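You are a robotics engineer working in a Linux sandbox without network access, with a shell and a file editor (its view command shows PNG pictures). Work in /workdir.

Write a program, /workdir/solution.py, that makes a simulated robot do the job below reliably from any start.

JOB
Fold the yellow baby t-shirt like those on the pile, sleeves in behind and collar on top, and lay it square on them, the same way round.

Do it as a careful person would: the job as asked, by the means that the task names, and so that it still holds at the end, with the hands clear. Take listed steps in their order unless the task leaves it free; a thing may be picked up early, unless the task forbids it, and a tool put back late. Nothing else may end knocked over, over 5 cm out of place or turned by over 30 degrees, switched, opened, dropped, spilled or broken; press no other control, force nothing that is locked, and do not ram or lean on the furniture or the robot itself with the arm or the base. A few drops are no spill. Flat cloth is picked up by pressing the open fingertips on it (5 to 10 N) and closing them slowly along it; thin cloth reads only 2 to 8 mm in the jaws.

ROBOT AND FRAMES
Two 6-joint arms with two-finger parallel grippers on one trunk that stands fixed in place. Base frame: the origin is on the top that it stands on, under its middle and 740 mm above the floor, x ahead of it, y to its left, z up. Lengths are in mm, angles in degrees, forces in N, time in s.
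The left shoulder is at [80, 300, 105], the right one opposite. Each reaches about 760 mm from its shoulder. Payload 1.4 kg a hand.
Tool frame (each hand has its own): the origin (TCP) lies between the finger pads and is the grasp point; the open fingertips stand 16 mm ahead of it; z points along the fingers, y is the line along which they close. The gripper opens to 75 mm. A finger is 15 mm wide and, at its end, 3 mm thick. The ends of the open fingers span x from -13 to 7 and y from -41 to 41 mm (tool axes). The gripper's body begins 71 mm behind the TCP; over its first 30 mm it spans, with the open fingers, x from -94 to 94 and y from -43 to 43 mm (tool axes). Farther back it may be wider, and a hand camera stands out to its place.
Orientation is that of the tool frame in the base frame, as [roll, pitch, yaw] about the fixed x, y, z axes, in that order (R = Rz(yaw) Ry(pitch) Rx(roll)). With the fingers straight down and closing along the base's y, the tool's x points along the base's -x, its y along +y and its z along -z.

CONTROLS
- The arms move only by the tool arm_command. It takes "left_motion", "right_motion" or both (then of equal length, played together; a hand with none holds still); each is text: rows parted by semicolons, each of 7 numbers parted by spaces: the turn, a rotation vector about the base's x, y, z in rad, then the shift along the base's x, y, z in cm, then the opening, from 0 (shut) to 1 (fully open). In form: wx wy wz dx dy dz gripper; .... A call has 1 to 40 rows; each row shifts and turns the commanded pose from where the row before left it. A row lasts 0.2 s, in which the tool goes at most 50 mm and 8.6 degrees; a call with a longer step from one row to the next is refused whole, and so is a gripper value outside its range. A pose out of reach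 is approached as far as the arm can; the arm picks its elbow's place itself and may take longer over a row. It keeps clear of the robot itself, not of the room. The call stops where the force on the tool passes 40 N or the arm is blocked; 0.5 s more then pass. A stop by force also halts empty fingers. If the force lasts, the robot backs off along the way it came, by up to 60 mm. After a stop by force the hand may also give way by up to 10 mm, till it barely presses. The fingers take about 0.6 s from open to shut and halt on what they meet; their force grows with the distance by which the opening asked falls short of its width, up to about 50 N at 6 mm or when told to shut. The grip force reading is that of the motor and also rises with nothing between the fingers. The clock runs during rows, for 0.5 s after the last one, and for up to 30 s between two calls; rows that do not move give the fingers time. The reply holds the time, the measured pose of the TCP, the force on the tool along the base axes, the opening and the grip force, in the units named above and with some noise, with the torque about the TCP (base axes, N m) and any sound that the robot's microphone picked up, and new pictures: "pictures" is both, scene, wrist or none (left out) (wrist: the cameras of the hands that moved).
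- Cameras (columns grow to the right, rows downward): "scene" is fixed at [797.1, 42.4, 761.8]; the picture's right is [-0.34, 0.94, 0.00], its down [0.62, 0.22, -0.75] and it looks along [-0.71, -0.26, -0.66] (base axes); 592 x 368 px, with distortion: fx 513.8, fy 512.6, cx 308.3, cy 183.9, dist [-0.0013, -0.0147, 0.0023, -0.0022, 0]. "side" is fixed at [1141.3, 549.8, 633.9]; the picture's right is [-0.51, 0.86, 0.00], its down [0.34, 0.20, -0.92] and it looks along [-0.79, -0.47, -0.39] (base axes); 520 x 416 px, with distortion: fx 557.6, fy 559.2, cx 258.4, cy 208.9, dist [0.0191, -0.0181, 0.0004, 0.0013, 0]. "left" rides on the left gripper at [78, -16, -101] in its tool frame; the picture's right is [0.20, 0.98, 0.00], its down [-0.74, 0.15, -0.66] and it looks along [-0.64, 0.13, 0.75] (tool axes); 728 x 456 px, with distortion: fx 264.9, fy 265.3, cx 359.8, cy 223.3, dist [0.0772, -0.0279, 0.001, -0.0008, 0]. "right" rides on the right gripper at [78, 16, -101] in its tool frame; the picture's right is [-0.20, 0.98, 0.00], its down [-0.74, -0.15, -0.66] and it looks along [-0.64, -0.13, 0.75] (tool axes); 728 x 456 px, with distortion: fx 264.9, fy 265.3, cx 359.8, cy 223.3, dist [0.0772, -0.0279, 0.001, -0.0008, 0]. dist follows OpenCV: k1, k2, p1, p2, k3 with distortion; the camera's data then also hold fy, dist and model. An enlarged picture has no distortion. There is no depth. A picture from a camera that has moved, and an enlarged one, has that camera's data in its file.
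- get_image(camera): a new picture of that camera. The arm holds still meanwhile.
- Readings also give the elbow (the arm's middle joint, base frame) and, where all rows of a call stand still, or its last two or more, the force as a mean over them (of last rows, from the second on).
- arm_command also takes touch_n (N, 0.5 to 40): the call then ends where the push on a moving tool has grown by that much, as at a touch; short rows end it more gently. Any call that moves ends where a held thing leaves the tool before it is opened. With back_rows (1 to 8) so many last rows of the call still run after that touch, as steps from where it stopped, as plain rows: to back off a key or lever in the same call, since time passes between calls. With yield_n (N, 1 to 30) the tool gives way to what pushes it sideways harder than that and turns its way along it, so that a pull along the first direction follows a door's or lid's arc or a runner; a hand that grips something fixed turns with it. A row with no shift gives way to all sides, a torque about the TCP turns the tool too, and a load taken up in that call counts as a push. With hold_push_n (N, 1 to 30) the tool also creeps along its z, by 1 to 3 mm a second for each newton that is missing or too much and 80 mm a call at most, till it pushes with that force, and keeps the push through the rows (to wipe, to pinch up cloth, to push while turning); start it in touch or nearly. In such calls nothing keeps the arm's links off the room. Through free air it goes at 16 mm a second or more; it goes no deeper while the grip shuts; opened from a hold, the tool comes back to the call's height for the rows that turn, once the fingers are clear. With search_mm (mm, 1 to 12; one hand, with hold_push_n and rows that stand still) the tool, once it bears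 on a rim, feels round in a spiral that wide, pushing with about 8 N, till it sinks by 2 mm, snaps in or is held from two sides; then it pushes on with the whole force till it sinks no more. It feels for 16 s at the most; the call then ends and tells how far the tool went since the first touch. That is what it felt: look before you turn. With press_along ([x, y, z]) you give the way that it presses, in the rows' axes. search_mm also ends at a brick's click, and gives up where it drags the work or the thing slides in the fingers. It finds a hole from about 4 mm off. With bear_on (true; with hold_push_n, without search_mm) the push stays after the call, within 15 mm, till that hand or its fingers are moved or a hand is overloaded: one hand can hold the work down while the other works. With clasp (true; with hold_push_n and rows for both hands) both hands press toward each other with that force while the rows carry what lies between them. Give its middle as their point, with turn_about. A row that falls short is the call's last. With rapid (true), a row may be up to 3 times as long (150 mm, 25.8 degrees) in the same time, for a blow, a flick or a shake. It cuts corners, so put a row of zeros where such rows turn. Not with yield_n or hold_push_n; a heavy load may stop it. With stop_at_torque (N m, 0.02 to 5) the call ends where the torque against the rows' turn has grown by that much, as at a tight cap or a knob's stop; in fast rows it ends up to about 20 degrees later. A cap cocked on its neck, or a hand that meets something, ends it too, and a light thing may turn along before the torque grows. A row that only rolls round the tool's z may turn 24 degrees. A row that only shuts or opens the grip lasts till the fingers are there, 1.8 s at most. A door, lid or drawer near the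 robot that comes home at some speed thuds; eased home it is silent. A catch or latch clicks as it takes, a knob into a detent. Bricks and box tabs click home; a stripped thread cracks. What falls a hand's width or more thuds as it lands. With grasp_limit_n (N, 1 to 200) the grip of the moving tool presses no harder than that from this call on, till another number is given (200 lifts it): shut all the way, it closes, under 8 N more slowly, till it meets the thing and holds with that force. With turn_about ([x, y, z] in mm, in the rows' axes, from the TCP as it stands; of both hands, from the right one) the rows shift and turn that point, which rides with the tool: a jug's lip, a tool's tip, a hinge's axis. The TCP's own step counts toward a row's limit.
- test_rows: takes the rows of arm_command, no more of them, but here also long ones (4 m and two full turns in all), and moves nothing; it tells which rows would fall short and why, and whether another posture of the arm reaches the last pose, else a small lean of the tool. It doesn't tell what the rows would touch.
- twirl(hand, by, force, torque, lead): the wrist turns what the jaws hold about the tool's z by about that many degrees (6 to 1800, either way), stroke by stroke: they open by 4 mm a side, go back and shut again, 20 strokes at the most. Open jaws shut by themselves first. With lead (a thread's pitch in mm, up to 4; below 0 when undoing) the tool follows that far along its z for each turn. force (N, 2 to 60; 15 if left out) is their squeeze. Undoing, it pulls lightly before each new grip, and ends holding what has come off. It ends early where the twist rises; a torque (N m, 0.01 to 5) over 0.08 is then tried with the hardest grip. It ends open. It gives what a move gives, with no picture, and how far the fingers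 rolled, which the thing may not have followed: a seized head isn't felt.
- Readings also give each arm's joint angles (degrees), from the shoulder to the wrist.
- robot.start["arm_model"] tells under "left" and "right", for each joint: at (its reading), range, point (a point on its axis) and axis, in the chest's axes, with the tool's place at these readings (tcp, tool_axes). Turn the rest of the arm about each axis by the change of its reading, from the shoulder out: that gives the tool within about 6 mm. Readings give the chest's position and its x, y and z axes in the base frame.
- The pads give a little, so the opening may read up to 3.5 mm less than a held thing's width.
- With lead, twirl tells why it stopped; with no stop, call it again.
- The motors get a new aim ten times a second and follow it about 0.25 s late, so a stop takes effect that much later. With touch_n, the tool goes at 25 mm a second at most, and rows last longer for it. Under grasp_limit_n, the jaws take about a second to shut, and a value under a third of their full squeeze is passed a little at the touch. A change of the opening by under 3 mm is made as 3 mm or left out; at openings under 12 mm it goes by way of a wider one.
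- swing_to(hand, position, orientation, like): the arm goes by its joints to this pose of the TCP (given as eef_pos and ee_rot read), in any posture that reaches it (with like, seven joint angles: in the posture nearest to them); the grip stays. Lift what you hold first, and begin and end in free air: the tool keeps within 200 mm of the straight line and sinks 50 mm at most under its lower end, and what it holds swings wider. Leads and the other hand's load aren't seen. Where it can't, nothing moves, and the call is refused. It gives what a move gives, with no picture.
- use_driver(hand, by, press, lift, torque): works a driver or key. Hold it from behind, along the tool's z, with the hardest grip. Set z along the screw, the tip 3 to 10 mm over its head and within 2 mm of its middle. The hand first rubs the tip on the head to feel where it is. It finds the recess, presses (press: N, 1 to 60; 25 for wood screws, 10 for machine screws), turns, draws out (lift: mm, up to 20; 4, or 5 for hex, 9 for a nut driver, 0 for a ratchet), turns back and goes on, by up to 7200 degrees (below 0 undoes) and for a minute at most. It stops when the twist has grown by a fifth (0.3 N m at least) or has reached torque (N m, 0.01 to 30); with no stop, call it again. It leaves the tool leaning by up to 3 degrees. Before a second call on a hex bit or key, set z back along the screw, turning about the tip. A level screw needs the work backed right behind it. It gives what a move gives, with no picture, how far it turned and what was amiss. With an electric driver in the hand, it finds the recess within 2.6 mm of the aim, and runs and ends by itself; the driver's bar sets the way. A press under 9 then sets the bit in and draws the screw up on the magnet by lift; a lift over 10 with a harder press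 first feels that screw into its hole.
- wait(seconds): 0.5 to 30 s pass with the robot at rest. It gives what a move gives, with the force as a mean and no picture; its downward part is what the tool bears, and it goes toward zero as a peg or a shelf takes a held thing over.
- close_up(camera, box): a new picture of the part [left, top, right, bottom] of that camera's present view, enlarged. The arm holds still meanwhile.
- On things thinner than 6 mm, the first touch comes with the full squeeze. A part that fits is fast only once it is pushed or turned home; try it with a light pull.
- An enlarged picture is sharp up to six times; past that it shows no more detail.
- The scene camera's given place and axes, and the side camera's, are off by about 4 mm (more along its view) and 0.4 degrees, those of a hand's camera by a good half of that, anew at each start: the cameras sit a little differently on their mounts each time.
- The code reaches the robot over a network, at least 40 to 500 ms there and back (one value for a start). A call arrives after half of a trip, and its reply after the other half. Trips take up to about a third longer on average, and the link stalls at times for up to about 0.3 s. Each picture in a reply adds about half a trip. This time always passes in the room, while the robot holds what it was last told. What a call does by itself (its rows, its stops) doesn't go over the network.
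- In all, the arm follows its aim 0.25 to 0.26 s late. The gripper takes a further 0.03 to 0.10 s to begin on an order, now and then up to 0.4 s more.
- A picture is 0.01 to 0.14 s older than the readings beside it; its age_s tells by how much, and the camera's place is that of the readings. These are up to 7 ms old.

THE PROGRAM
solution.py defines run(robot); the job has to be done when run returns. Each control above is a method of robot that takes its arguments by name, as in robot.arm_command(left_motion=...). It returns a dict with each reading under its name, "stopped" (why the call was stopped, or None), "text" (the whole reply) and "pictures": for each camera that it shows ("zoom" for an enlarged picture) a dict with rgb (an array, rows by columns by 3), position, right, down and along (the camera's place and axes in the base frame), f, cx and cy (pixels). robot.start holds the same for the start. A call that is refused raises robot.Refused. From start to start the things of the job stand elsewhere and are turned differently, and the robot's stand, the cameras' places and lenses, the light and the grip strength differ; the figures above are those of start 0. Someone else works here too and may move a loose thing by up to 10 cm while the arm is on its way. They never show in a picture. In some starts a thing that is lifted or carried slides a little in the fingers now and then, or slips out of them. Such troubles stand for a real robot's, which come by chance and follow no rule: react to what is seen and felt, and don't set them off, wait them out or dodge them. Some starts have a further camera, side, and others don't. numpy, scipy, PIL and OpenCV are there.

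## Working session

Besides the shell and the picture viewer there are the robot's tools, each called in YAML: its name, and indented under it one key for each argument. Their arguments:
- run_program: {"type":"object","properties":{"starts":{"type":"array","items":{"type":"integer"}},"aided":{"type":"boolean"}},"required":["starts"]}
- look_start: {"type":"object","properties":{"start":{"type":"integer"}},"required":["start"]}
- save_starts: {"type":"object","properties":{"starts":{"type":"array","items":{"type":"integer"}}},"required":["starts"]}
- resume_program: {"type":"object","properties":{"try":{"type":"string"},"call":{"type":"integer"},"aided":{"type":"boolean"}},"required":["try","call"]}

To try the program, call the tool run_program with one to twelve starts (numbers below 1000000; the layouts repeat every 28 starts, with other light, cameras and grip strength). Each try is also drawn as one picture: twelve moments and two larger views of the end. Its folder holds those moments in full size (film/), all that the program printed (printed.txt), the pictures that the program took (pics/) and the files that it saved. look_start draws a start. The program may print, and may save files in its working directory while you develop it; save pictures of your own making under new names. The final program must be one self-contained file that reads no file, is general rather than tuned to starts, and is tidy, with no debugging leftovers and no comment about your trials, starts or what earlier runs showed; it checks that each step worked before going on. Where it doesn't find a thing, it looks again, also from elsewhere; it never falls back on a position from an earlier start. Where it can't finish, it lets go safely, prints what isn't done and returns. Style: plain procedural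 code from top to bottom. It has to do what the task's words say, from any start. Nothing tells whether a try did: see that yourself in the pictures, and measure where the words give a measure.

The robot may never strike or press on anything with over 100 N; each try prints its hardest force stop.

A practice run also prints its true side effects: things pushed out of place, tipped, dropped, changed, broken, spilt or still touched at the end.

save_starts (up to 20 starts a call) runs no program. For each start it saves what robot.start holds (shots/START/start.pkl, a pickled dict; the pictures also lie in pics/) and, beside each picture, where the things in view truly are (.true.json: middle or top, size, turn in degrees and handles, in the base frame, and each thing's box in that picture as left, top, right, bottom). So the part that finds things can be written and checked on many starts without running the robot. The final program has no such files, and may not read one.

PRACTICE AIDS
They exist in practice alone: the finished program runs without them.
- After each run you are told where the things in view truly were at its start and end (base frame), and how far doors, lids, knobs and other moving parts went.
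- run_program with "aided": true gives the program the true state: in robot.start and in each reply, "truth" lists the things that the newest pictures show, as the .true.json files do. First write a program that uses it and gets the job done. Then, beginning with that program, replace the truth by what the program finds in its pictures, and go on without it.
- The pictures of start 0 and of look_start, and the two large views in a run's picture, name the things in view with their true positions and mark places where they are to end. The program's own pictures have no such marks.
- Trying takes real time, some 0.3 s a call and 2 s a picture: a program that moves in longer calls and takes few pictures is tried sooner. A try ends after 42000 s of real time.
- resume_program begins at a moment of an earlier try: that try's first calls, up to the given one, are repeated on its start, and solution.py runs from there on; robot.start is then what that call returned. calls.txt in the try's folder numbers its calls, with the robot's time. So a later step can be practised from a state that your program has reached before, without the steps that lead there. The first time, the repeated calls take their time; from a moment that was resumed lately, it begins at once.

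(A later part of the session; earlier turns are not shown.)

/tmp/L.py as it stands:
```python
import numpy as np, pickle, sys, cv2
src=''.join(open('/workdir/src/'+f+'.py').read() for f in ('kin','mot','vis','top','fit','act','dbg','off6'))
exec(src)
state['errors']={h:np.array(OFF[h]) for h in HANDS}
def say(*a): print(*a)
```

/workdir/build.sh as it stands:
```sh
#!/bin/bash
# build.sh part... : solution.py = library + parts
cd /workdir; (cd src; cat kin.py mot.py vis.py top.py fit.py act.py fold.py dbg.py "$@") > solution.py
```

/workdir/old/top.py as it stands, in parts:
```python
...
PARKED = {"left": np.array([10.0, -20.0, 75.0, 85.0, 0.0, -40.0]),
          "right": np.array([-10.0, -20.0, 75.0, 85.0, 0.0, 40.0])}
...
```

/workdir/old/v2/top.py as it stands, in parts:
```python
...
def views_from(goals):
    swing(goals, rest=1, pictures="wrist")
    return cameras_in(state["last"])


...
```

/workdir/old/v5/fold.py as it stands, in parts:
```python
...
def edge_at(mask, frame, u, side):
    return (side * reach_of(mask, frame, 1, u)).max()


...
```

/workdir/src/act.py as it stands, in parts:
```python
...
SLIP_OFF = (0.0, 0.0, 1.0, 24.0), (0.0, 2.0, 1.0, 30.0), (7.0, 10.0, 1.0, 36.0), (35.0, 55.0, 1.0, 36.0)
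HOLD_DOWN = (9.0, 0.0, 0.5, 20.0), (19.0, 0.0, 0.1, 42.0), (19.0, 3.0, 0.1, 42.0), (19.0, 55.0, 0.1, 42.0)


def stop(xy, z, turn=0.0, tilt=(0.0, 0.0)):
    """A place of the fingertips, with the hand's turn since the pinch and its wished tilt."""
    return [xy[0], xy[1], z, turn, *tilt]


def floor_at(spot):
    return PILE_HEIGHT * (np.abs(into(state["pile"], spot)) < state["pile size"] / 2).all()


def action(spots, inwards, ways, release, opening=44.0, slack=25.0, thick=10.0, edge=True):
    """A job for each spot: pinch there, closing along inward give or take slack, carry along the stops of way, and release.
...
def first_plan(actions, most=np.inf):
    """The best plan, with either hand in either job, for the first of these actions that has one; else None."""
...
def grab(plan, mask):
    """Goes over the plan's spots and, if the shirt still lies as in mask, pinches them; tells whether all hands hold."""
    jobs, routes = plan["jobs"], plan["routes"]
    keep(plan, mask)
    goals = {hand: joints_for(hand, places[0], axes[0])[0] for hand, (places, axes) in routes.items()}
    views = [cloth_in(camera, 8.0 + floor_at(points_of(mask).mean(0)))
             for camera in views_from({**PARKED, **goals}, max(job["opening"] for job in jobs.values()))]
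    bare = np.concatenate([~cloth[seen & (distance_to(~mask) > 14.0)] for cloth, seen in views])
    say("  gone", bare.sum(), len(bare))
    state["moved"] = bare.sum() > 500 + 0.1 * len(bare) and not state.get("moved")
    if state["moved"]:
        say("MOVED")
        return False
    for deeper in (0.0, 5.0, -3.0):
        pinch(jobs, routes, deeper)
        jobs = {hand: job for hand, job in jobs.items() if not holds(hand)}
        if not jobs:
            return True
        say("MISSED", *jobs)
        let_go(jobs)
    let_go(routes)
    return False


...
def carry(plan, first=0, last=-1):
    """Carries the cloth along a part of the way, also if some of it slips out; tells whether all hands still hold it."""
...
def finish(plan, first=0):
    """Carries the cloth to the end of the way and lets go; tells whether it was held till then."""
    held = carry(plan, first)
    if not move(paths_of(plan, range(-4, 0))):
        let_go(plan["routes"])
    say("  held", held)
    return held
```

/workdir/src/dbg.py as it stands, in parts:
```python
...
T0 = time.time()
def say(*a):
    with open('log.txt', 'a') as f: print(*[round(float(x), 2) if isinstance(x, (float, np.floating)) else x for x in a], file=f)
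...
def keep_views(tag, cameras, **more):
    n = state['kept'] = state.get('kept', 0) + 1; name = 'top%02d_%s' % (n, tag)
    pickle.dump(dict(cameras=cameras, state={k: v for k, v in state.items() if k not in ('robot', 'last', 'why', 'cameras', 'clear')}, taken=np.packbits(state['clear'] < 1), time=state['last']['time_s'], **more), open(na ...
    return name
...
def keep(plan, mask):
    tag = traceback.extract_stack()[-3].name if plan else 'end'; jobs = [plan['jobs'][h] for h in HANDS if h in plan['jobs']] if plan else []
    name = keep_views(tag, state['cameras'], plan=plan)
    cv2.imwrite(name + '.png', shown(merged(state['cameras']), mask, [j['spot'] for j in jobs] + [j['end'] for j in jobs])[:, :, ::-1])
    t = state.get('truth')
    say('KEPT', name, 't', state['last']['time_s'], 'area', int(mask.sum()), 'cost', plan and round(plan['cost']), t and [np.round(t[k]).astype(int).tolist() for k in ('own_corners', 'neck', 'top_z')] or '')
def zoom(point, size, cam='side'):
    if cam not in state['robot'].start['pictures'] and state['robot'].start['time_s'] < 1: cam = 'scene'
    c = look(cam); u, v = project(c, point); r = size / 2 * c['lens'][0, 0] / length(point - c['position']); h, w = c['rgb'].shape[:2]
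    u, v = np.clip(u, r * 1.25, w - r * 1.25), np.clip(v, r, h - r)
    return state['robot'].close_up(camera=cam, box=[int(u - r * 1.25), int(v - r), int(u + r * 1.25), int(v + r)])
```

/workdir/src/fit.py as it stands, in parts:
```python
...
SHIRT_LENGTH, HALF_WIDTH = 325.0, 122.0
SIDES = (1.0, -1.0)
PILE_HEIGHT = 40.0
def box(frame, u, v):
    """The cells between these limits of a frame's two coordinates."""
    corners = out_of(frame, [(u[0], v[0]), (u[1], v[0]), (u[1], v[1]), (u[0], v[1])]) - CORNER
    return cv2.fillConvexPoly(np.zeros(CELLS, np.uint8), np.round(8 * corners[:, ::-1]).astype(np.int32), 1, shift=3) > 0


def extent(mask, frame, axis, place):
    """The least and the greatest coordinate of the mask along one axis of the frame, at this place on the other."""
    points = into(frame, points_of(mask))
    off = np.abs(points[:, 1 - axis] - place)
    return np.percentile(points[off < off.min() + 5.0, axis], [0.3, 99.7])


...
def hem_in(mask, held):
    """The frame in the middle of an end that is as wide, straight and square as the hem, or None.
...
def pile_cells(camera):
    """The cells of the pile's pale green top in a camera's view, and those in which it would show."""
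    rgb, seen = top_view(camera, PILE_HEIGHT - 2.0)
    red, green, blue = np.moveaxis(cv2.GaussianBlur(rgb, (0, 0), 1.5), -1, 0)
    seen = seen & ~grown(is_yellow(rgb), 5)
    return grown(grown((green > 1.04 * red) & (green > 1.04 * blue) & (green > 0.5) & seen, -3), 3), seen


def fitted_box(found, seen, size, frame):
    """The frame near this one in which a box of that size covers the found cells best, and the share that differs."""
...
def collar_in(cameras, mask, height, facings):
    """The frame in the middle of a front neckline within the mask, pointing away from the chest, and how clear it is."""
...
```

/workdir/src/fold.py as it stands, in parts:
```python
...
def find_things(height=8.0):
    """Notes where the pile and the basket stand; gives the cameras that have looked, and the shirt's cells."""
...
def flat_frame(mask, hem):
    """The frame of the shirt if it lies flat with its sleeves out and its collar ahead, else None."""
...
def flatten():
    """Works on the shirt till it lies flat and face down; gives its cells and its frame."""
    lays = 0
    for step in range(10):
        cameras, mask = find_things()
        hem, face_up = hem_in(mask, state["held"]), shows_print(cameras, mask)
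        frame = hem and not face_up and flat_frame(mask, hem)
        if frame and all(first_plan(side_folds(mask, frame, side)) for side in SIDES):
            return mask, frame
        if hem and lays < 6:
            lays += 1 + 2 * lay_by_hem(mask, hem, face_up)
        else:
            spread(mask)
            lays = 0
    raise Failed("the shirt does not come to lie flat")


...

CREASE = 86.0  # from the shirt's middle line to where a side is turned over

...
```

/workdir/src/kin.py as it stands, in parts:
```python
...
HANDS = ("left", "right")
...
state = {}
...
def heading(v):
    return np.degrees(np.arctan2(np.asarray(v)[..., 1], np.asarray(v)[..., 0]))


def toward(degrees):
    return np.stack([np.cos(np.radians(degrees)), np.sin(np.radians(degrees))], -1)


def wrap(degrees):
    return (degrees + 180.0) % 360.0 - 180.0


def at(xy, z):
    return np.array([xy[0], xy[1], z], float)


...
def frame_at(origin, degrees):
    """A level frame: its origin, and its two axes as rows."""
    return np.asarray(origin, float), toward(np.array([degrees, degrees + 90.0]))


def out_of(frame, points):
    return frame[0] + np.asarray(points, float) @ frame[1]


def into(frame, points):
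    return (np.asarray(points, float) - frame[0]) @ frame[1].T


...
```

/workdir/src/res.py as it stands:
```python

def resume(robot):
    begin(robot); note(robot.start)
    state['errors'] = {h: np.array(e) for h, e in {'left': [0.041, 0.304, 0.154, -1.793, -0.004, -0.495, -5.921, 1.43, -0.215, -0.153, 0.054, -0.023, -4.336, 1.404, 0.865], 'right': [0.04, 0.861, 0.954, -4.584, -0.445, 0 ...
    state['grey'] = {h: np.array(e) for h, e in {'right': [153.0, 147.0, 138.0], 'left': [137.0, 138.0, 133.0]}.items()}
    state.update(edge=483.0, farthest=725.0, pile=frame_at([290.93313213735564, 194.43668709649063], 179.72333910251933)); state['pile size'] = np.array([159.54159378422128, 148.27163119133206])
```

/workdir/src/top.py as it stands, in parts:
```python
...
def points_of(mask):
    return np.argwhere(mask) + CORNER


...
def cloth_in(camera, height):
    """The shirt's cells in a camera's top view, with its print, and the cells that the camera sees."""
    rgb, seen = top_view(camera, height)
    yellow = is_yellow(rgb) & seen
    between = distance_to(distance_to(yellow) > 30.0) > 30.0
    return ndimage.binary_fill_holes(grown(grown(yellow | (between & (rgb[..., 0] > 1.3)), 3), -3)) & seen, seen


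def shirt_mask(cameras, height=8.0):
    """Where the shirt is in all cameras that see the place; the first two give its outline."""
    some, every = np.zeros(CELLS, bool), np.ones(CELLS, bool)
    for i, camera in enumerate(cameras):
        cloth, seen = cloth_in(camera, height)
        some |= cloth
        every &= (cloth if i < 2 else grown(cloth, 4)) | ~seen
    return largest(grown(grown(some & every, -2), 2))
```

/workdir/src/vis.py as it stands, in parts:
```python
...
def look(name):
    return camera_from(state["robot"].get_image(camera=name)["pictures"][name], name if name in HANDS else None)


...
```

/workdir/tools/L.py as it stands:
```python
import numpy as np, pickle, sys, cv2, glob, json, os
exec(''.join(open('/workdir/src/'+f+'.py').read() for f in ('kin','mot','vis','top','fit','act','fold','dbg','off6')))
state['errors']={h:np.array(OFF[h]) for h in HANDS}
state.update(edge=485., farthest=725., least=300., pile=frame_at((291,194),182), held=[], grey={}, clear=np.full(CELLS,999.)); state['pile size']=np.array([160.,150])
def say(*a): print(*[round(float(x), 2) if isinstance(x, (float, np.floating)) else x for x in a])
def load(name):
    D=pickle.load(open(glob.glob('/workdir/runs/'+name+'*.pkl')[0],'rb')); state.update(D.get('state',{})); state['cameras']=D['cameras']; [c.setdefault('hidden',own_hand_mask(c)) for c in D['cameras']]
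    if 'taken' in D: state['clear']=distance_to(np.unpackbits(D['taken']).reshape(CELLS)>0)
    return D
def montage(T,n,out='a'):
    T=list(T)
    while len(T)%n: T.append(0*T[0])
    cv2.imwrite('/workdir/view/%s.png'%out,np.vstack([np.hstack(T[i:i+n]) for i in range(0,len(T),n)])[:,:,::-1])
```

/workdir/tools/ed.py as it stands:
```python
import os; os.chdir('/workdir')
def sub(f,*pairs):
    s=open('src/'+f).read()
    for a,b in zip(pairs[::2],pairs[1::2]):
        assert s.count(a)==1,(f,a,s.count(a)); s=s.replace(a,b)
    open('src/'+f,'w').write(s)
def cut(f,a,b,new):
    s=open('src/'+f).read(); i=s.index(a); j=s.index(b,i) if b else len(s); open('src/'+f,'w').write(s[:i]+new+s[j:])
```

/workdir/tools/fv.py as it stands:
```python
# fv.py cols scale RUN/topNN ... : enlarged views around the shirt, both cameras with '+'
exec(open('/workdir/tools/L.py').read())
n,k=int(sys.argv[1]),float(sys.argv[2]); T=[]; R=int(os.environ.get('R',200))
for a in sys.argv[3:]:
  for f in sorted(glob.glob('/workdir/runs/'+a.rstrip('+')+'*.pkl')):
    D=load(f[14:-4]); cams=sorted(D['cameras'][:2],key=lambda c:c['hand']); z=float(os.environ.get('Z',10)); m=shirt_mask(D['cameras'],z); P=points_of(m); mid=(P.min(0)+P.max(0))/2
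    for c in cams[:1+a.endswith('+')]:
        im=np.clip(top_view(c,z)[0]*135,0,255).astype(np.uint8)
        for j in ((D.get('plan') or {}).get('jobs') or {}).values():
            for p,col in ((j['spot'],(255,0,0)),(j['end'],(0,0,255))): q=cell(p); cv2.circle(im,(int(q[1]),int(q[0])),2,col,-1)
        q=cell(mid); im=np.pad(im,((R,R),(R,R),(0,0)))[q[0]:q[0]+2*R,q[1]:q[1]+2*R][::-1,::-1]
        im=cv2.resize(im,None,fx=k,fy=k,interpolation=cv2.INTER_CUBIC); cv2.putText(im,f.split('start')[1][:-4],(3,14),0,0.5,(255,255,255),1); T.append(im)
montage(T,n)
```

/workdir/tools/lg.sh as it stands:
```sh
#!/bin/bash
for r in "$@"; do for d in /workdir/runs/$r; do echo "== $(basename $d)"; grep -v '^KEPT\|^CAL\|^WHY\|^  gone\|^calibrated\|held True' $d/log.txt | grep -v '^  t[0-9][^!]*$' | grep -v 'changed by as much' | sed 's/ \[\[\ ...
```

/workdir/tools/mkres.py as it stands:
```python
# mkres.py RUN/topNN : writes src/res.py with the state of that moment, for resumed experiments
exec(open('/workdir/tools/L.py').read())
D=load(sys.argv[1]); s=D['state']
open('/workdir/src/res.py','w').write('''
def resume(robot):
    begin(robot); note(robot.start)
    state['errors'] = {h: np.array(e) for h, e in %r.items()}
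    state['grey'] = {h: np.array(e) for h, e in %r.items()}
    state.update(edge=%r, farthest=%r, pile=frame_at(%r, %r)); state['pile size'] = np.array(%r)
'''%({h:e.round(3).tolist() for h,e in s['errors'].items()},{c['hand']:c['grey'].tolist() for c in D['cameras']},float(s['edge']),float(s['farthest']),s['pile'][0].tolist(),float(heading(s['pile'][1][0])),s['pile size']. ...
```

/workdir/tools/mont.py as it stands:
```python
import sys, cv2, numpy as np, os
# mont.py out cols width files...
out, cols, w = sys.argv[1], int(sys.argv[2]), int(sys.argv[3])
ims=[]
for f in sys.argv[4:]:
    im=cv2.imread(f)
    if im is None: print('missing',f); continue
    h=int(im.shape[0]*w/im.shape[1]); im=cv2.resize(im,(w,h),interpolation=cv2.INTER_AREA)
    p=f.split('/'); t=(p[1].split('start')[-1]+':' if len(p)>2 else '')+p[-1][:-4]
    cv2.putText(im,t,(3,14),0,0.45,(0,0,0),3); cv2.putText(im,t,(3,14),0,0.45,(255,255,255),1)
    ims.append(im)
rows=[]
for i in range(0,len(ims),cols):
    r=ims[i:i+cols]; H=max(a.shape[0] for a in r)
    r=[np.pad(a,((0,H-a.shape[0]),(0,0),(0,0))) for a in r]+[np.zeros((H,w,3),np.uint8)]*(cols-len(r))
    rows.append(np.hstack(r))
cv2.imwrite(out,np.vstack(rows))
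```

```bash
cd /workdir; grep -v 'WHY\|KEPT' runs/050_start9/log.txt | grep -v '^  t.*w0.0/.*w0.0/' | cut -c1-170; python3 tools/mont.py view/b.png 3 600 runs/050_start9/pics/*zoom.png; OPENBLAS_NUM_THREADS=1 python3 tools/fv.py 3 1.5 050_start9/top0[135]; python3 -c "
import cv2,numpy as np
a,b=cv2.imread('view/a.png'),cv2.imread('view/b.png'); cv2.imwrite('view/a.png',np.vstack([b,a]))"
```

```text
  pile [292. 195.] 179.21 [160. 149.]
  flat? [173. -57.] 4 widths [247. 249. 248. 250.] short [-0. -0. -0. -0. -0.] sleeves [171. 183.]
  t139.8 real445 n26 l [394 124  78] lag[ 3  1 -1] F[-4  2 -2] w43.6/0 | r [192  68  78] lag[ 1  0 -2] F[ 0 -4 -1] w44.2/0  
  gone 0 30651
  t141.0 real446 n2 r [191  64  29] lag[ 2  3 -3] F[-1  0  2] w44.2/0 | l [391 125  30] lag[ 5 -1 -4] F[0 0 1] w43.6/0  
  t141.9 real450 n2 r [194  68   5] lag[ 1  2 -3] F[0 0 1] w44.2/0 | l [398 123   5] lag[ 2  0 -3] F[0 0 1] w43.6/0  
  t144.3 real475 n9 r [199  56  -2] lag[-5 -6 -5] F[-1  3  9] w3.3/11 | l [399 107  -2] lag[ 2 -4 -5] F[ 4  2 14] w3.9/54 PUSH 
  t145.8 real490 n5 r [194  15  51] lag[0 3 1] F[1 3 1] w3.1/11 | l [402  53  74] lag[-1  3  1] F[-3  2  0] w3.9/54  
  truth [[179, -175, 12], [169, 20, 63], [405, 56, 67], [414, -194, 1]]
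  t147.6 real509 n5 r [192  -5  10] lag[3 9 4] F[2 0 2] w3.1/11 | l [401  -9  23] lag[0 3 0] F[-4  5 -2] w3.9/54  
  truth [[179, -175, 12], [171, 6, 24], [406, -1, 16], [414, -194, 1]]
  t149.3 real524 n4 r [199   4  83] lag[ -3 -14  -5] F[ 0 -1 -1] w25.9/0 | l [404 -19  75] lag[-2  0  5] F[ 3 -4  2] w25.8/0  
  truth [[179, -174, 12], [164, -25, 15], [405, 4, 10], [414, -194, 1]]
  pile [291. 194.] 179.74 [160. 149.]
  edges [69. 69. 68. 66. 63. 59. 58. 56.] [122. 122. 121. 123. 124. 175. 167. 147.]
  t164.1 real547 n26 l [ 399 -215   83] lag[4 0 0] F[-4  7  0] w44.4/0 | r [ 198 -177   79] lag[2 1 0] F[0 1 2] w44.4/0  
  gone 1569 28858
  t165.4 real549 n2 r [ 199 -176   29] lag[ 1  0 -1] F[0 0 1] w44.4/0 | l [ 404 -218   33] lag[-1  2 -1] F[ 1 -1  1] w44.4/0  
  t166.4 real554 n2 r [ 199 -179    5] lag[ 2  2 -1] F[0 0 2] w44.4/0 | l [ 403 -212    7] lag[-1 -1  0] F[ 3 -6  2] w44.4/0  
  t168.7 real571 n9 r [ 213 -164   -2] lag[-7  6 -5] F[-2 -2 11] w3.6/7 | l [ 418 -206    6] lag[-7 12 -5] F[ 0 -4  7] w4.2/14 PUSH 
  t170.5 real588 n5 r [ 206 -126   53] lag[-2 -3  2] F[ 0 -3 -1] w3.4/7 | l [ 413 -139   81] lag[-5  3  9] F[ 4 -6  1] w4.0/14  
  truth [[187, -119, 68], [170, -37, 15], [411, -9, 10], [414, -145, 64]]
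  t172.1 real605 n4 r [ 204 -112   15] lag[-1 -3  4] F[ 0 -2  0] w3.4/7 | l [398 -58  14] lag[ 1 -4 11] F[ 2 -3  1] w4.0/13  
  truth [[186, -98, 26], [171, -38, 15], [411, -9, 10], [400, -75, 9]]
  t173.8 real622 n4 r [203 -98  71] lag[-1 -3  6] F[ 0 -1  0] w26.6/0 | l [407 -59  79] lag[-9 10  6] F[ 1 -2 -2] w26.4/0  
  truth [[180, -90, 17], [171, -38, 15], [411, -9, 10], [407, -76, 12]]
  pile [289. 193.] 179.73 [159. 148.]
  edges [57. 56. 54. 54. 51. 47. 45. 43.] [77. 73. 73. 78. 78. 77. 80. 81.]
```

View /workdir/view/a.png

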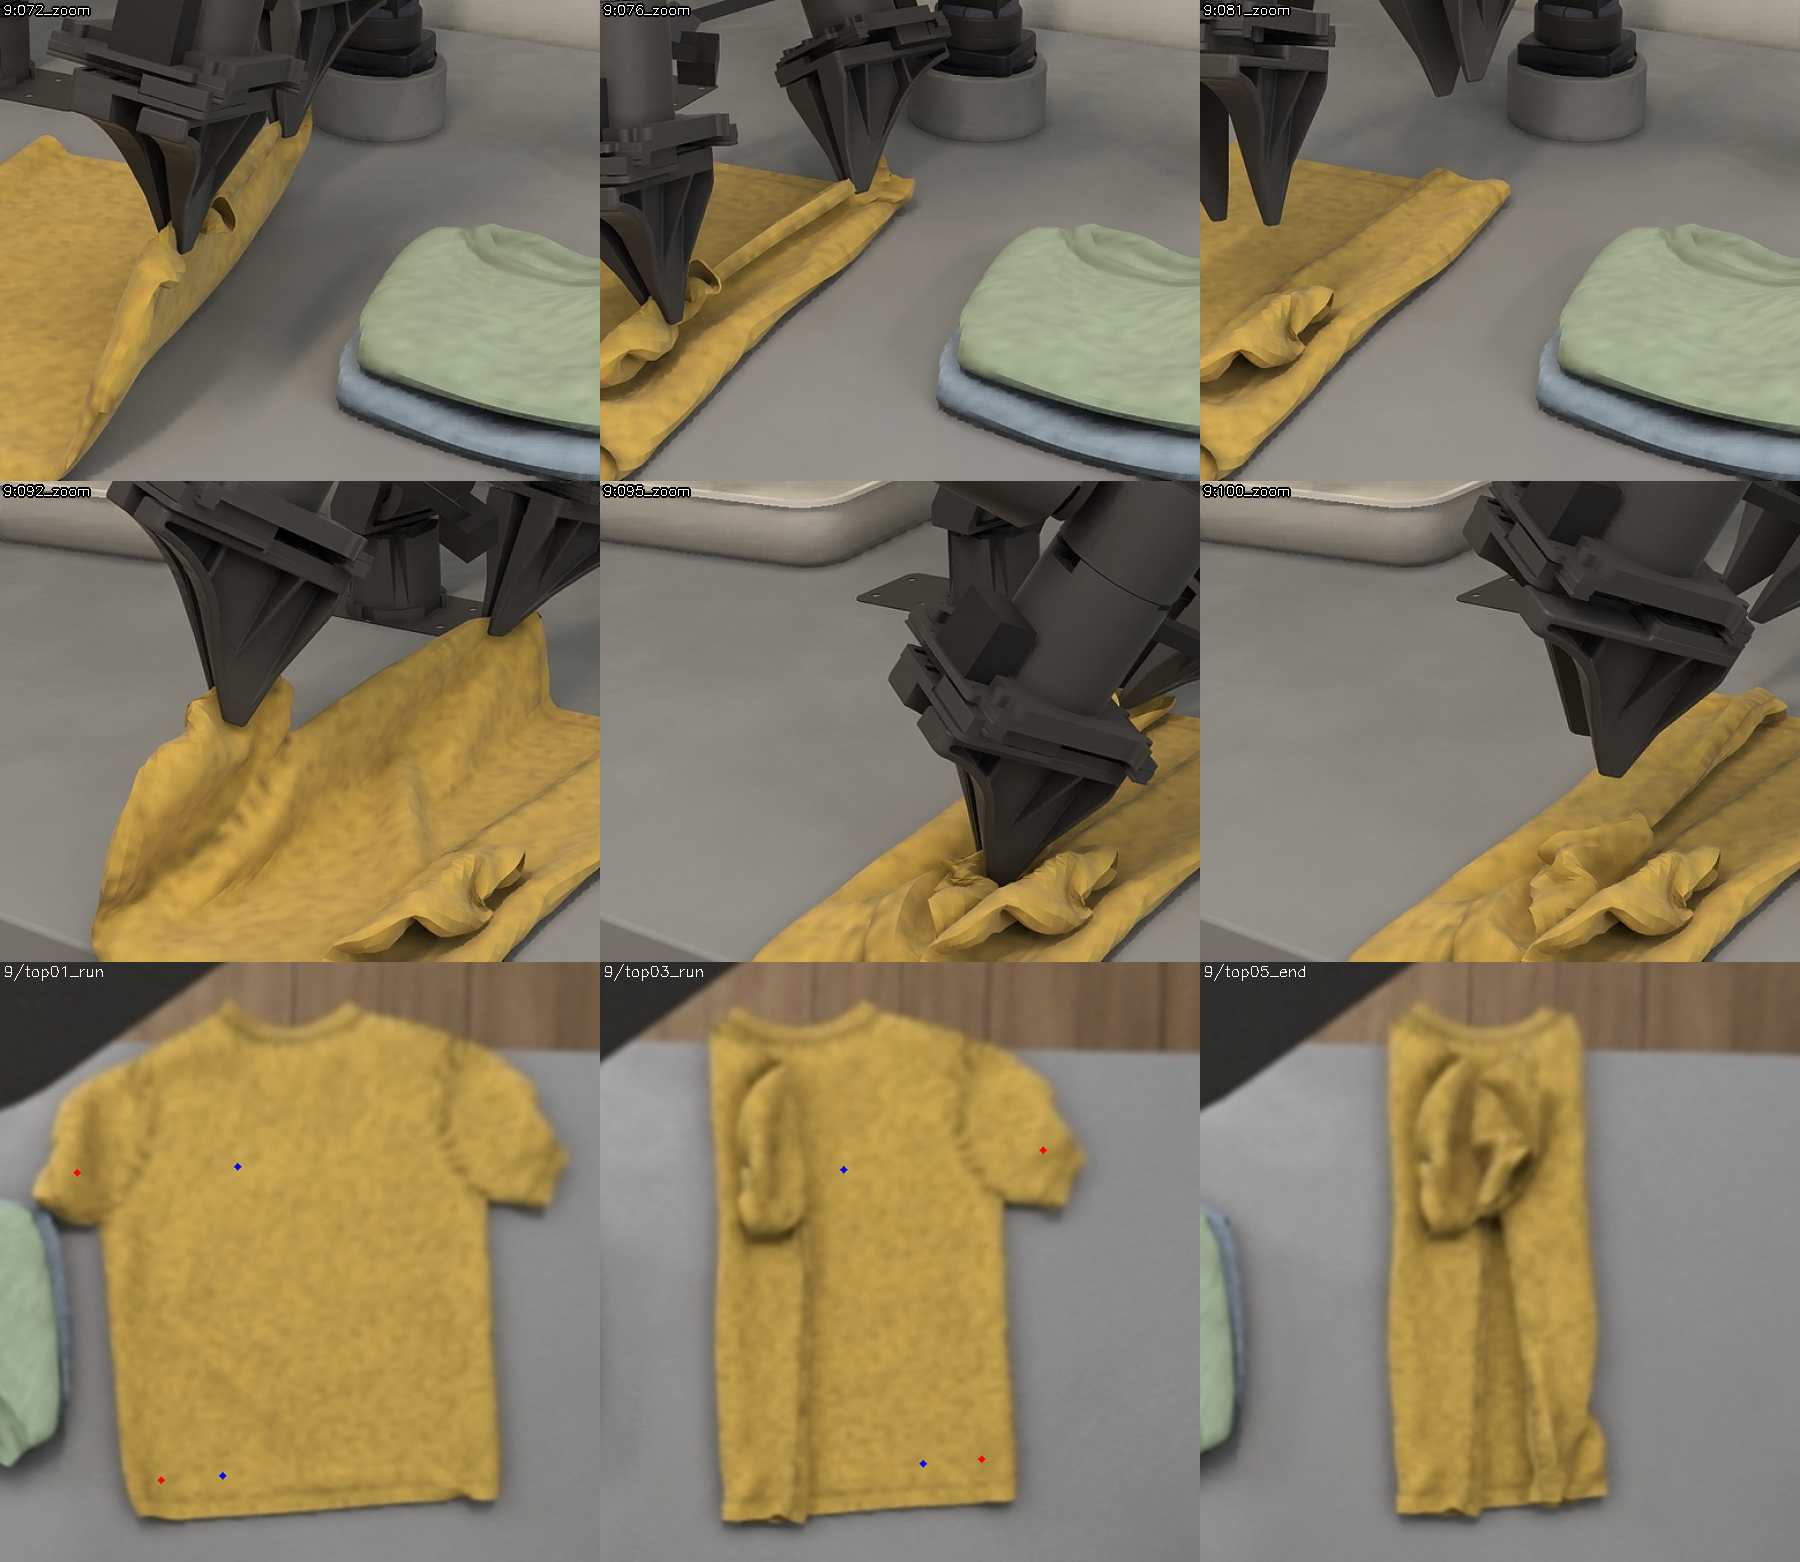

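```bash
cd /workdir
python3 - <<'E'
exec(open('tools/ed.py').read())
cut('act.py','HOLD_DOWN =','\n\n\ndef stop','LIFT_OFF = (0.0, 0.0, 1.0, 16.0), (0.0, 2.0, 1.0, 26.0), (3.0, 10.0, 1.0, 28.0), (15.0, 55.0, 0.7, 32.0)')
cut('act.py','    views = [cloth_in(camera, 8.0 +','    if state["moved"]:','''    cameras = views_from({**PARKED, **goals}, max(job["opening"] for job in jobs.values()))
    height = floor_at(points_of(mask).mean(0)) + 0.6 * max(job["thick"] for job in jobs.values())
    state["moved"] = has_moved(mask, cameras, height) and not state.get("moved")
''')
sub('top.py','def shirt_mask(','''def has_moved(mask, cameras, height):
    """Whether the cameras see the shirt clearly beside the place that mask gives."""
    views = [cloth_in(camera, height) for camera in cameras]
    votes = sum(2.0 * cloth - seen for cloth, seen in views)[::3, ::3].astype(np.float32)
    misfit = votes.clip(0.0).sum() - cv2.matchTemplate(np.pad(votes, 40), mask[::3, ::3].astype(np.float32), cv2.TM_CCORR)
    say("  gone", 3 * (np.array(np.unravel_index(misfit.argmin(), misfit.shape)) - 40), int(misfit.min()), int(misfit[39:42, 39:42].min()))
    return misfit.min() < 0.6 * misfit[39:42, 39:42].min() - 60.0


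def shirt_mask(''')
cut('fold.py','CREASE = 86.0',None,'''PACKET = np.array([172.0, 154.0])  # the length and width to which the shirt is folded
ROWS = {"body": np.array([20.0, 60.0, 100.0]), "sleeve": np.array([150.0, 195.0, 240.0, 280.0])}


def edges_of(mask, frame, side, parts=ROWS):
    return np.array([edge_at(mask, frame, u, side) for part in parts for u in ROWS[part]])


def followed(frame, before, after, side):
    """The shirt's frame after a step that has left this side's edge as it was."""
    ahead = extent(after, frame, 0, 35.0 * side)[0] - extent(before, frame, 0, 35.0 * side)[0]
    rows = np.linspace(30.0, 170.0, 6)
    slope, start = np.polyfit(rows, [side * (edge_at(after, frame, u + ahead, side) - edge_at(before, frame, u, side)) for u in rows], 1)
    return frame_at(out_of(frame, (ahead, start)), heading(frame[1][0]) + np.degrees(slope))


def side_folds(mask, frame, side, parts):
    """Ways to turn these parts of one side onto the back."""
    points = into(frame, points_of(mask)) * [1.0, side]
    points = points[points[:, 0] > 170.0]
    cuff = points[points[:, 1] > points[:, 1].max() - 30.0, 0].mean()
    out, crease = side * frame[1][1], PACKET[1] / 2 + 25.0
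    for low, opening in itertools.product((26.0, 45.0), (44.0, 32.0)):
        near, far = (edge_at(mask, frame, u, side) - 22.0 for u in (low, cuff))
        arm, end = far - crease, PACKET[1] + 15.0 - near
        spots = {"body": (low, side * near), "sleeve": (cuff, side * far)}
        arches = {"body": [(near - 6, 25, 0), (near - 14, 38, 0), (end + 12, 46, 0), (end - 1, 44, 10), (end - 8, 33, 25), (end, 14, 35)],
                  "sleeve": [(far - 4, 25, 0), (far - 0.35 * arm, 0.75 * arm + 10, 0), (crease + 5, arm + 15, 0),
                             (crease - 0.45 * arm, 0.85 * arm + 15, 10), (crease - arm + 4, 42, 25), (crease - arm + 2, 20, 35)]}
        ways = [[stop(out_of(frame, (spots[part][0], side * v)), z, 0.0, tilt * out) for v, z, tilt in arches[part]] for part in parts]
        yield action(out_of(frame, [spots[part] for part in parts]), [-out, -out], ways, LIFT_OFF, opening, slack=30.0)


def side_plan(mask, frame, side):
    """The plan that folds what stands out on this side, with two hands or else a part at a time; None if nothing does."""
    parts = [part for part in ROWS if edges_of(mask, frame, side, [part]).max() > PACKET[1] / 2 + 28.0]
    return parts and (first_plan(side_folds(mask, frame, side, parts), 90.0) or first_plan(side_folds(mask, frame, side, parts[-1:])))


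def half_folds(mask, frame):
    """Ways to turn the hem of the narrowed shirt over onto its shoulders."""
    hem, chest = extent(mask, frame, 1, 28.0), extent(mask, frame, 1, 250.0)
    for inset in (24.0, 17.0, 11.0):
        spots, ways = [], []
        for v in hem + [inset, -inset]:
            start, end = extent(mask, frame, 0, v)[0] + 24.0, 2 * (SHIRT_LENGTH - PACKET[0]) - 46.0
            spots.append(out_of(frame, (start, v)))
            arch = [(0.02, 0.2, 0.0), (0.14, 0.4, 0.0), (0.5, 0.47, 5.0), (0.78, 0.39, 15.0), (0.94, 0.26, 25.0), (1.0, 0.13, 35.0)]
            ways.append([stop(out_of(frame, (start + share * (end - start), v + share * (chest - hem).mean())),
                              rise * (end - start), 0.0, -tilt * frame[1][0]) for share, rise, tilt in arch])
        yield action(spots, [frame[1][0]] * 2, ways, LIFT_OFF, opening=48.0, slack=35.0, thick=18.0)


def fold(mask, frame):
    """Folds the flat shirt into a packet that lies face down; gives its cells and frame, or None if a fold went wrong."""
    for side in SIDES:
        for attempt in range(4):
            plan = side_plan(mask, frame, side)
            if not plan:
                break
            say("SIDE", side, len(plan["jobs"]))
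            if grab(plan, mask):
                finish(plan)
            before, mask = mask, find_things(9.0)[1]
            frame = followed(frame, before, mask, -side)
            say("  edges", frame[0], round(heading(frame[1][0]), 1), edges_of(mask, frame, 1.0), edges_of(mask, frame, -1.0))
        if np.abs(edges_of(mask, frame, side) - PACKET[1] / 2).max() > 22.0:
            return None
    for attempt in range(3):
        plan = first_plan(half_folds(mask, frame))
        say("HALF")
        if plan and grab(plan, mask):
            finish(plan)
            return find_things(18.0)[1], frame
        before, mask = mask, find_things(9.0)[1]
        frame = followed(frame, before, mask, 1.0)
    return None


def packet_in(mask, way):
    """The frame in the middle of a packet's closed end that points about this way, its length and width, and how well it fills them."""
    middle, _, turn = cv2.minAreaRect(points_of(mask).astype(np.float32))
    frame = frame_at(middle, turn + 90.0 * np.round(wrap(way - turn) / 90.0))
    frame = fitted_box(mask, True, np.sqrt(12.0) * into(frame, points_of(mask)).std(0), frame)[0]
    size = np.ptp(np.percentile(into(frame, points_of(mask)), [0.2, 99.8], axis=0), axis=0)
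    return (out_of(frame, (extent(mask, frame, 0, 0.0)[0], 0.0)), frame[1]), size, mask.sum() / size.prod()


def turnings(mask, packet, long, goal, hands=2):
    """Ways to lift a packet by its closed end and to lay it down with its collar ahead in goal.

    If it points the other way, this turns it over.
    """
    turn = wrap(2.0 * (heading(goal[1][0]) - heading(packet[1][0]))) / 2.0
    corners = extent(mask, packet, 1, 35.0) + [24.0, -24.0]
    corners = corners if hands == 2 else corners.mean(keepdims=True)
    spots = out_of(packet, [(extent(mask, packet, 0, v)[0] + 32.0, v) for v in corners])
    floor, end, high = floor_at(goal[0]), 26.0 - long / 2, long + 28.0
    for over in (95.0, 80.0, 65.0, 50.0, 35.0):
        short = max(70.0 - over, 0.0)
        way = [(out_of(packet, (u, corners.mean())), floor_at(spots[0]) + z, 0.0, 0.0) for u, z in ((35.0, 100.0), (85.0, high + 10.0))]
        way += [(out_of(goal, (a, 0.0)), floor + z, turn, tilt) for a, z, tilt in (
            (over, high, 0.0), (0.7 * over, high - 45.0, 0.0), (end + 62.0 - short, 92.0, 10.0),
            (end + 22.0 - 0.7 * short, 52.0, 25.0), (end - 0.4 * short, 26.0, 35.0))]
        ways = [[stop(xy + v * toward(heading(packet[1][1]) + turned), z, turned, tilt * goal[1][0]) for xy, z, turned, tilt in way]
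                for v in corners - corners.mean()]
        yield action(spots, [packet[1][0]] * 2, ways, SLIP_OFF, opening=56.0, slack=8.0, thick=30.0)


def follow_pile(cameras):
    """Notes where the pile stands now, from pictures that show only a part of it."""
    for camera in cameras:
        found, seen = pile_cells(camera)
        frame, misfit = fitted_box(found & box(state["pile"], (-200, 200), (-200, 200)), seen, state["pile size"], state["pile"])
        say("  pile now", frame[0], heading(frame[1][0]), misfit, found.sum())
    keep_views("hover", cameras)


def stack(mask, frame):
    """Turns the packet over onto the pile; tells whether it got there."""
    packet, size, fill = packet_in(mask, heading(frame[1][0]))
    long = max(size[0], SHIRT_LENGTH - 4.0 - into(frame, packet[0])[0])
    say("PACKET", packet[0], heading(packet[1][0]), size, long, fill)
    plan = first_plan(turnings(mask, packet, long, state["pile"]))
    if not (plan and grab(plan, mask)):
        return False
    carry(plan, 0, 3)
    follow_pile([look(hand) for hand in HANDS])
    zoom(at(state["pile"][0], 110), 300)
    return finish(plan, 3)


def lies_square():
    cameras, mask = find_things(PILE_HEIGHT + 18.0)
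    pile = state["pile"]
    packet, size, fill = packet_in(mask, heading(pile[1][0]))
    collar, clear = collar_in(cameras, mask, PILE_HEIGHT + 25.0, [heading(packet[1][0])])
    edges = np.percentile(into(pile, points_of(mask)), [0.2, 99.8], axis=0).T
    say("RESULT", edges.ravel(), "turn", wrap(heading(packet[1][0]) - heading(pile[1][0])), size, fill, "collar", into(pile, collar[0]), clear)
    keep(None, mask)
    zoom(at(state["pile"][0], 50), 200)
''')
sub('fold.py','all(first_plan(side_folds(mask, frame, side)) for side in SIDES)','all(side_plan(mask, frame, side) for side in SIDES)')
E
cat > src/e23.py <<'E'

def run(robot):
    resume(robot)
    cameras, mask = find_things(); frame = flat_frame(mask, hem_in(mask, []))
    packet = fold(mask, frame)
    if packet and stack(*packet): lies_square()
    else: keep(None, find_things()[1])
    print('real', int(time.time() - T0))
E
cat > tools/cat2.py <<'E'
import cv2,numpy as np
a,b=cv2.imread('/workdir/view/a.png'),cv2.imread('/workdir/view/b.png'); w=max(a.shape[1],b.shape[1])
cv2.imwrite('/workdir/view/a.png',np.vstack([np.pad(i,((0,0),(0,w-i.shape[1]),(0,0))) for i in (a,b)]))
E
./build.sh res.py e23.py; python3 -c "import solution"
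```

```text
(no output)
```

resume_program:
  try: "049_start9"
  call: 45
  aided: true

```text
start 9: the program ran to its end; ended at 230 s after 41 calls; force stops 0; side effects: none; picture: runs/051_start9/film.png
truly, at the start (base frame, mm): baby t-shirt middle [275.0, -191.0, 28.0], its own corners (two of the hem, then the upper outer ends) [[300.0, -172.0, 1.0], [271.0, -147.0, 1.0], [216.0, -209.0, 1.0], [345.0, -119.0, 24.0]], the middle of its top edge [332.0, -249.0, 8.0], 25% lying open; folded baby t-shirt middle [288.0, 192.0, 30.0], turned 90.0 degrees; folded baby t-shirt middle [292.0, 189.0, 10.0], turned 87.0 degrees
truly, at the end (base frame, mm): baby t-shirt middle [318.0, 193.0, 56.0], its own corners (two of the hem, then the upper outer ends) [[284.0, 132.0, 45.0], [280.0, 244.0, 44.0], [280.0, 205.0, 41.0], [307.0, 160.0, 57.0]], the middle of its top edge [220.0, 191.0, 42.0], 30% lying open
real 428
```

```bash
cd /workdir; tools/lg.sh 051*; grep gone runs/051*/log.txt; python3 tools/mont.py view/b.png 3 600 runs/051_start9/pics/*zoom.png; R=180 OPENBLAS_NUM_THREADS=1 python3 tools/fv.py 4 1.25 051_start9/top0[2346]; python3 tools/cat2.py
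```

```text
== 051_start9
  pile [291. 195.] 178.86 [160. 149.]
  flat? [173. -57.] 4 widths [247. 249. 248. 250.] short [-0. -0. -0. -0. -0.] sleeves [171. 182.]
SIDE 1.0 2
  pile [291. 194.] -179.71 [159. 149.]
  edges [171. -58.] 4.8 [78. 76. 75. 72. 65. 74. 83.] [124. 124. 123. 126. 170. 174. 156.]
SIDE -1.0 2
  pile [292. 194.] 179.14 [160. 149.]
  edges [164. -74.] 8.5 [78. 76. 75. 72. 66. 69. 75.] [73. 77. 80. 83. 86. 90. 91.]
HALF
  pile [290. 194.] 179.78 [159. 149.]
PACKET [313. -61.] 8.7 [175. 160.] 175.49 0.94
  pile now [284. 206.] 179.85 0.06 1560
  pile now [284. 195.] 175.11 0.04 4196
RESULT [-107.   74.  -81.   86.] turn 3.63 [180. 169.] 0.92 collar [80. 12.] 0.98
  gone [-3  6] 213 219
  gone [-3  3] 489 489
  gone [-3  0] 342 342
  gone [ 0 -3] 560 560
```

View /workdir/view/a.png

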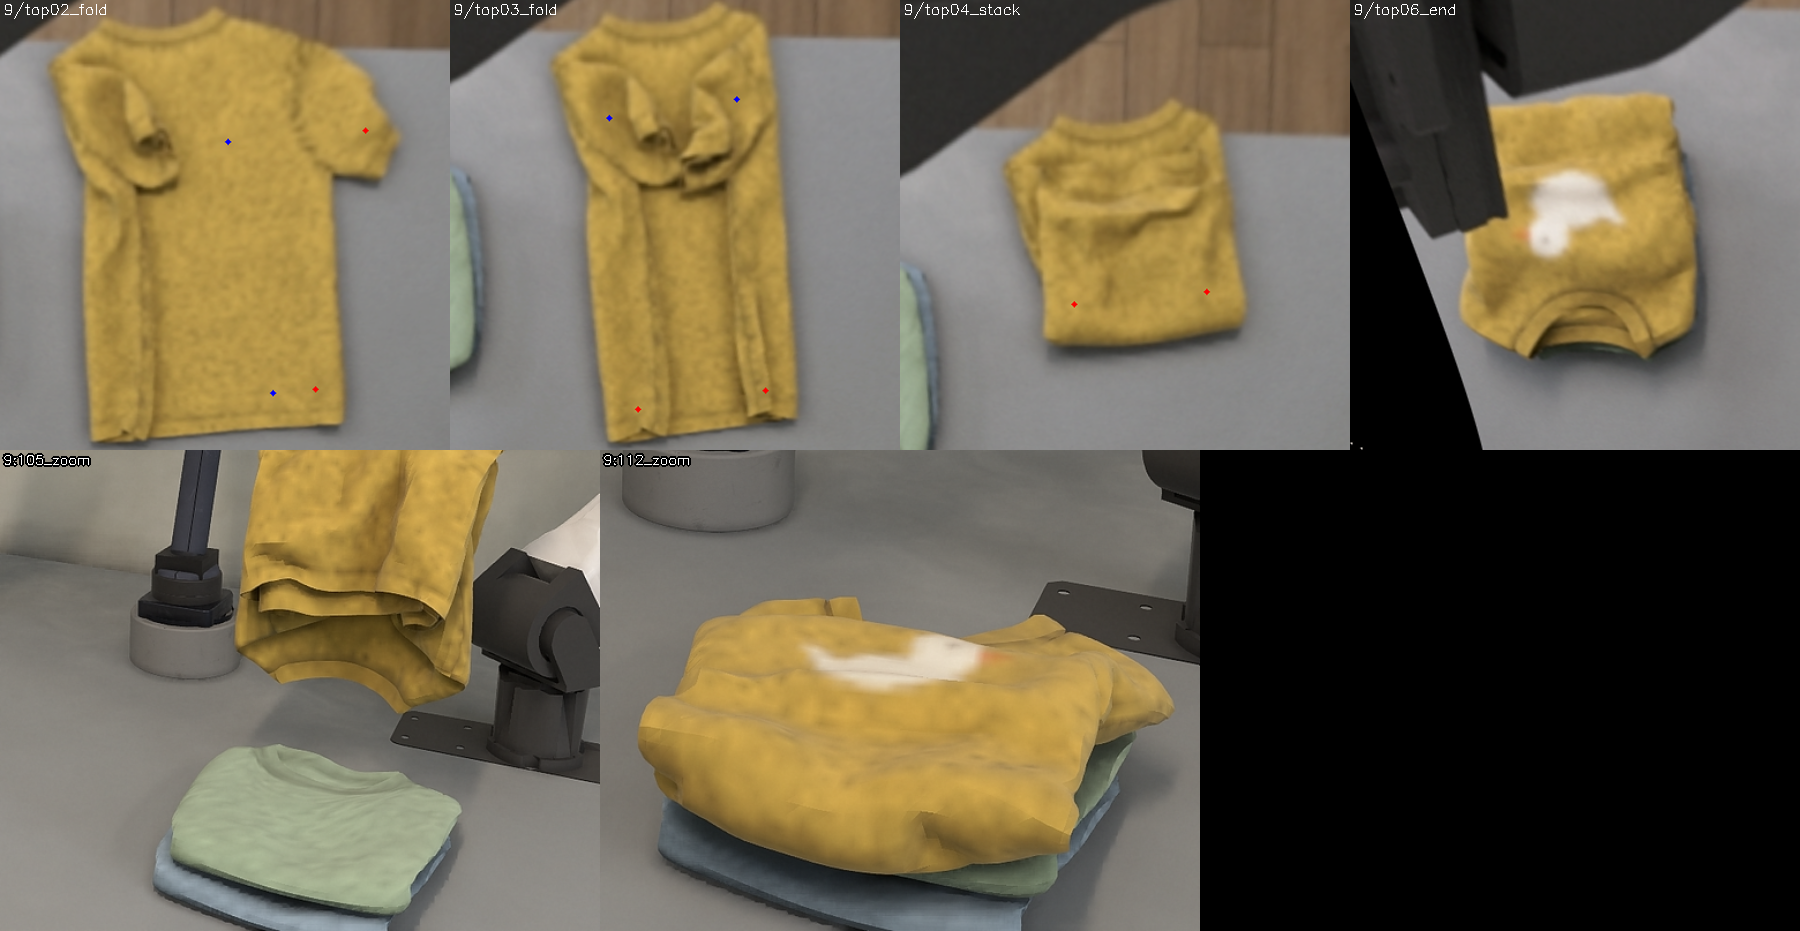

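```bash
cd /workdir
grep -B3 '^PACKET' runs/051_start9/log.txt | cut -c1-80; tail -22 runs/051_start9/calls.txt | head -8; python3 tools/mkres.py 051_start9/top04; cat > src/e24.py <<'E'

def run(robot):
    resume(robot)
    cameras, mask = find_things(18.0)
    packet, size, fill = packet_in(mask, 0.0)
    plan = first_plan(turnings(mask, packet, size[0], state["pile"], 1))
    if grab(plan, mask):
        carry(plan, 0, 3); zoom(at(state["pile"][0], 150), 300); finish(plan, 3); lies_square()
    print('real', int(time.time() - T0))
E
sed -i 's/floor_at(goal\[0\]), 26.0 - long/floor_at(goal[0]), 40.0 - long/' src/fold.py; ./build.sh res.py e24.py
```

```text
  t198.8 real261 n17 l [300 299 377] lag[-3  3 -4] F[0 1 1] w0.0/37 | r [ 212 -5
  t203.2 real269 n18 l [343  15 434] lag[ 0 -1  3] F[-1  1 -3] w0.0/37 | r [ 337
  pile [290. 194.] 179.78 [159. 149.]
PACKET [313. -61.] 8.7 [175. 160.] 175.49 0.94
65 187.4 s arm_command
66 188.3 s arm_command
67 190.7 s arm_command
68 193.5 s arm_command
69 194.8 s arm_command
70 198.8 s arm_command
71 203.2 s arm_command
72 208.2 s arm_command
```

resume_program:
  try: "051_start9"
  call: 71
  aided: true

```text
start 9: the program ran to its end; ended at 237 s after 15 calls; force stops 0; side effects: none; picture: runs/052_start9/film.png
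truly, at the start (base frame, mm): baby t-shirt middle [275.0, -191.0, 28.0], its own corners (two of the hem, then the upper outer ends) [[300.0, -172.0, 1.0], [271.0, -147.0, 1.0], [216.0, -209.0, 1.0], [345.0, -119.0, 24.0]], the middle of its top edge [332.0, -249.0, 8.0], 25% lying open; folded baby t-shirt middle [288.0, 192.0, 30.0], turned 90.0 degrees; folded baby t-shirt middle [292.0, 189.0, 10.0], turned 87.0 degrees
truly, at the end (base frame, mm): baby t-shirt middle [280.0, 184.0, 60.0], its own corners (two of the hem, then the upper outer ends) [[260.0, 151.0, 45.0], [249.0, 264.0, 44.0], [165.0, 183.0, 16.0], [297.0, 156.0, 56.0]], the middle of its top edge [239.0, 215.0, 42.0], 28% lying open
real 361
```

```bash
cd /workdir; tools/lg.sh 052*; grep PUSH runs/052*/log.txt; python3 tools/mont.py view/b.png 2 500 runs/052_start9/pics/*zoom.png; R=150 Z=58 OPENBLAS_NUM_THREADS=1 python3 tools/fv.py 2 1.4 052_start9/top02+; python3 tools/cat2.py
```

```text
== 052_start9
  pile [290. 195.] 179.5 [159. 148.]
RESULT [ -81.  111. -102.   73.] turn -10.22 [191. 174.] 0.71 collar [64. -9.] 0.41
  t221.4 real283 n10 r [344 -55  -4] lag[ 0  0 -5] F[-3  0 12] w3.8/53 PUSH 
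```

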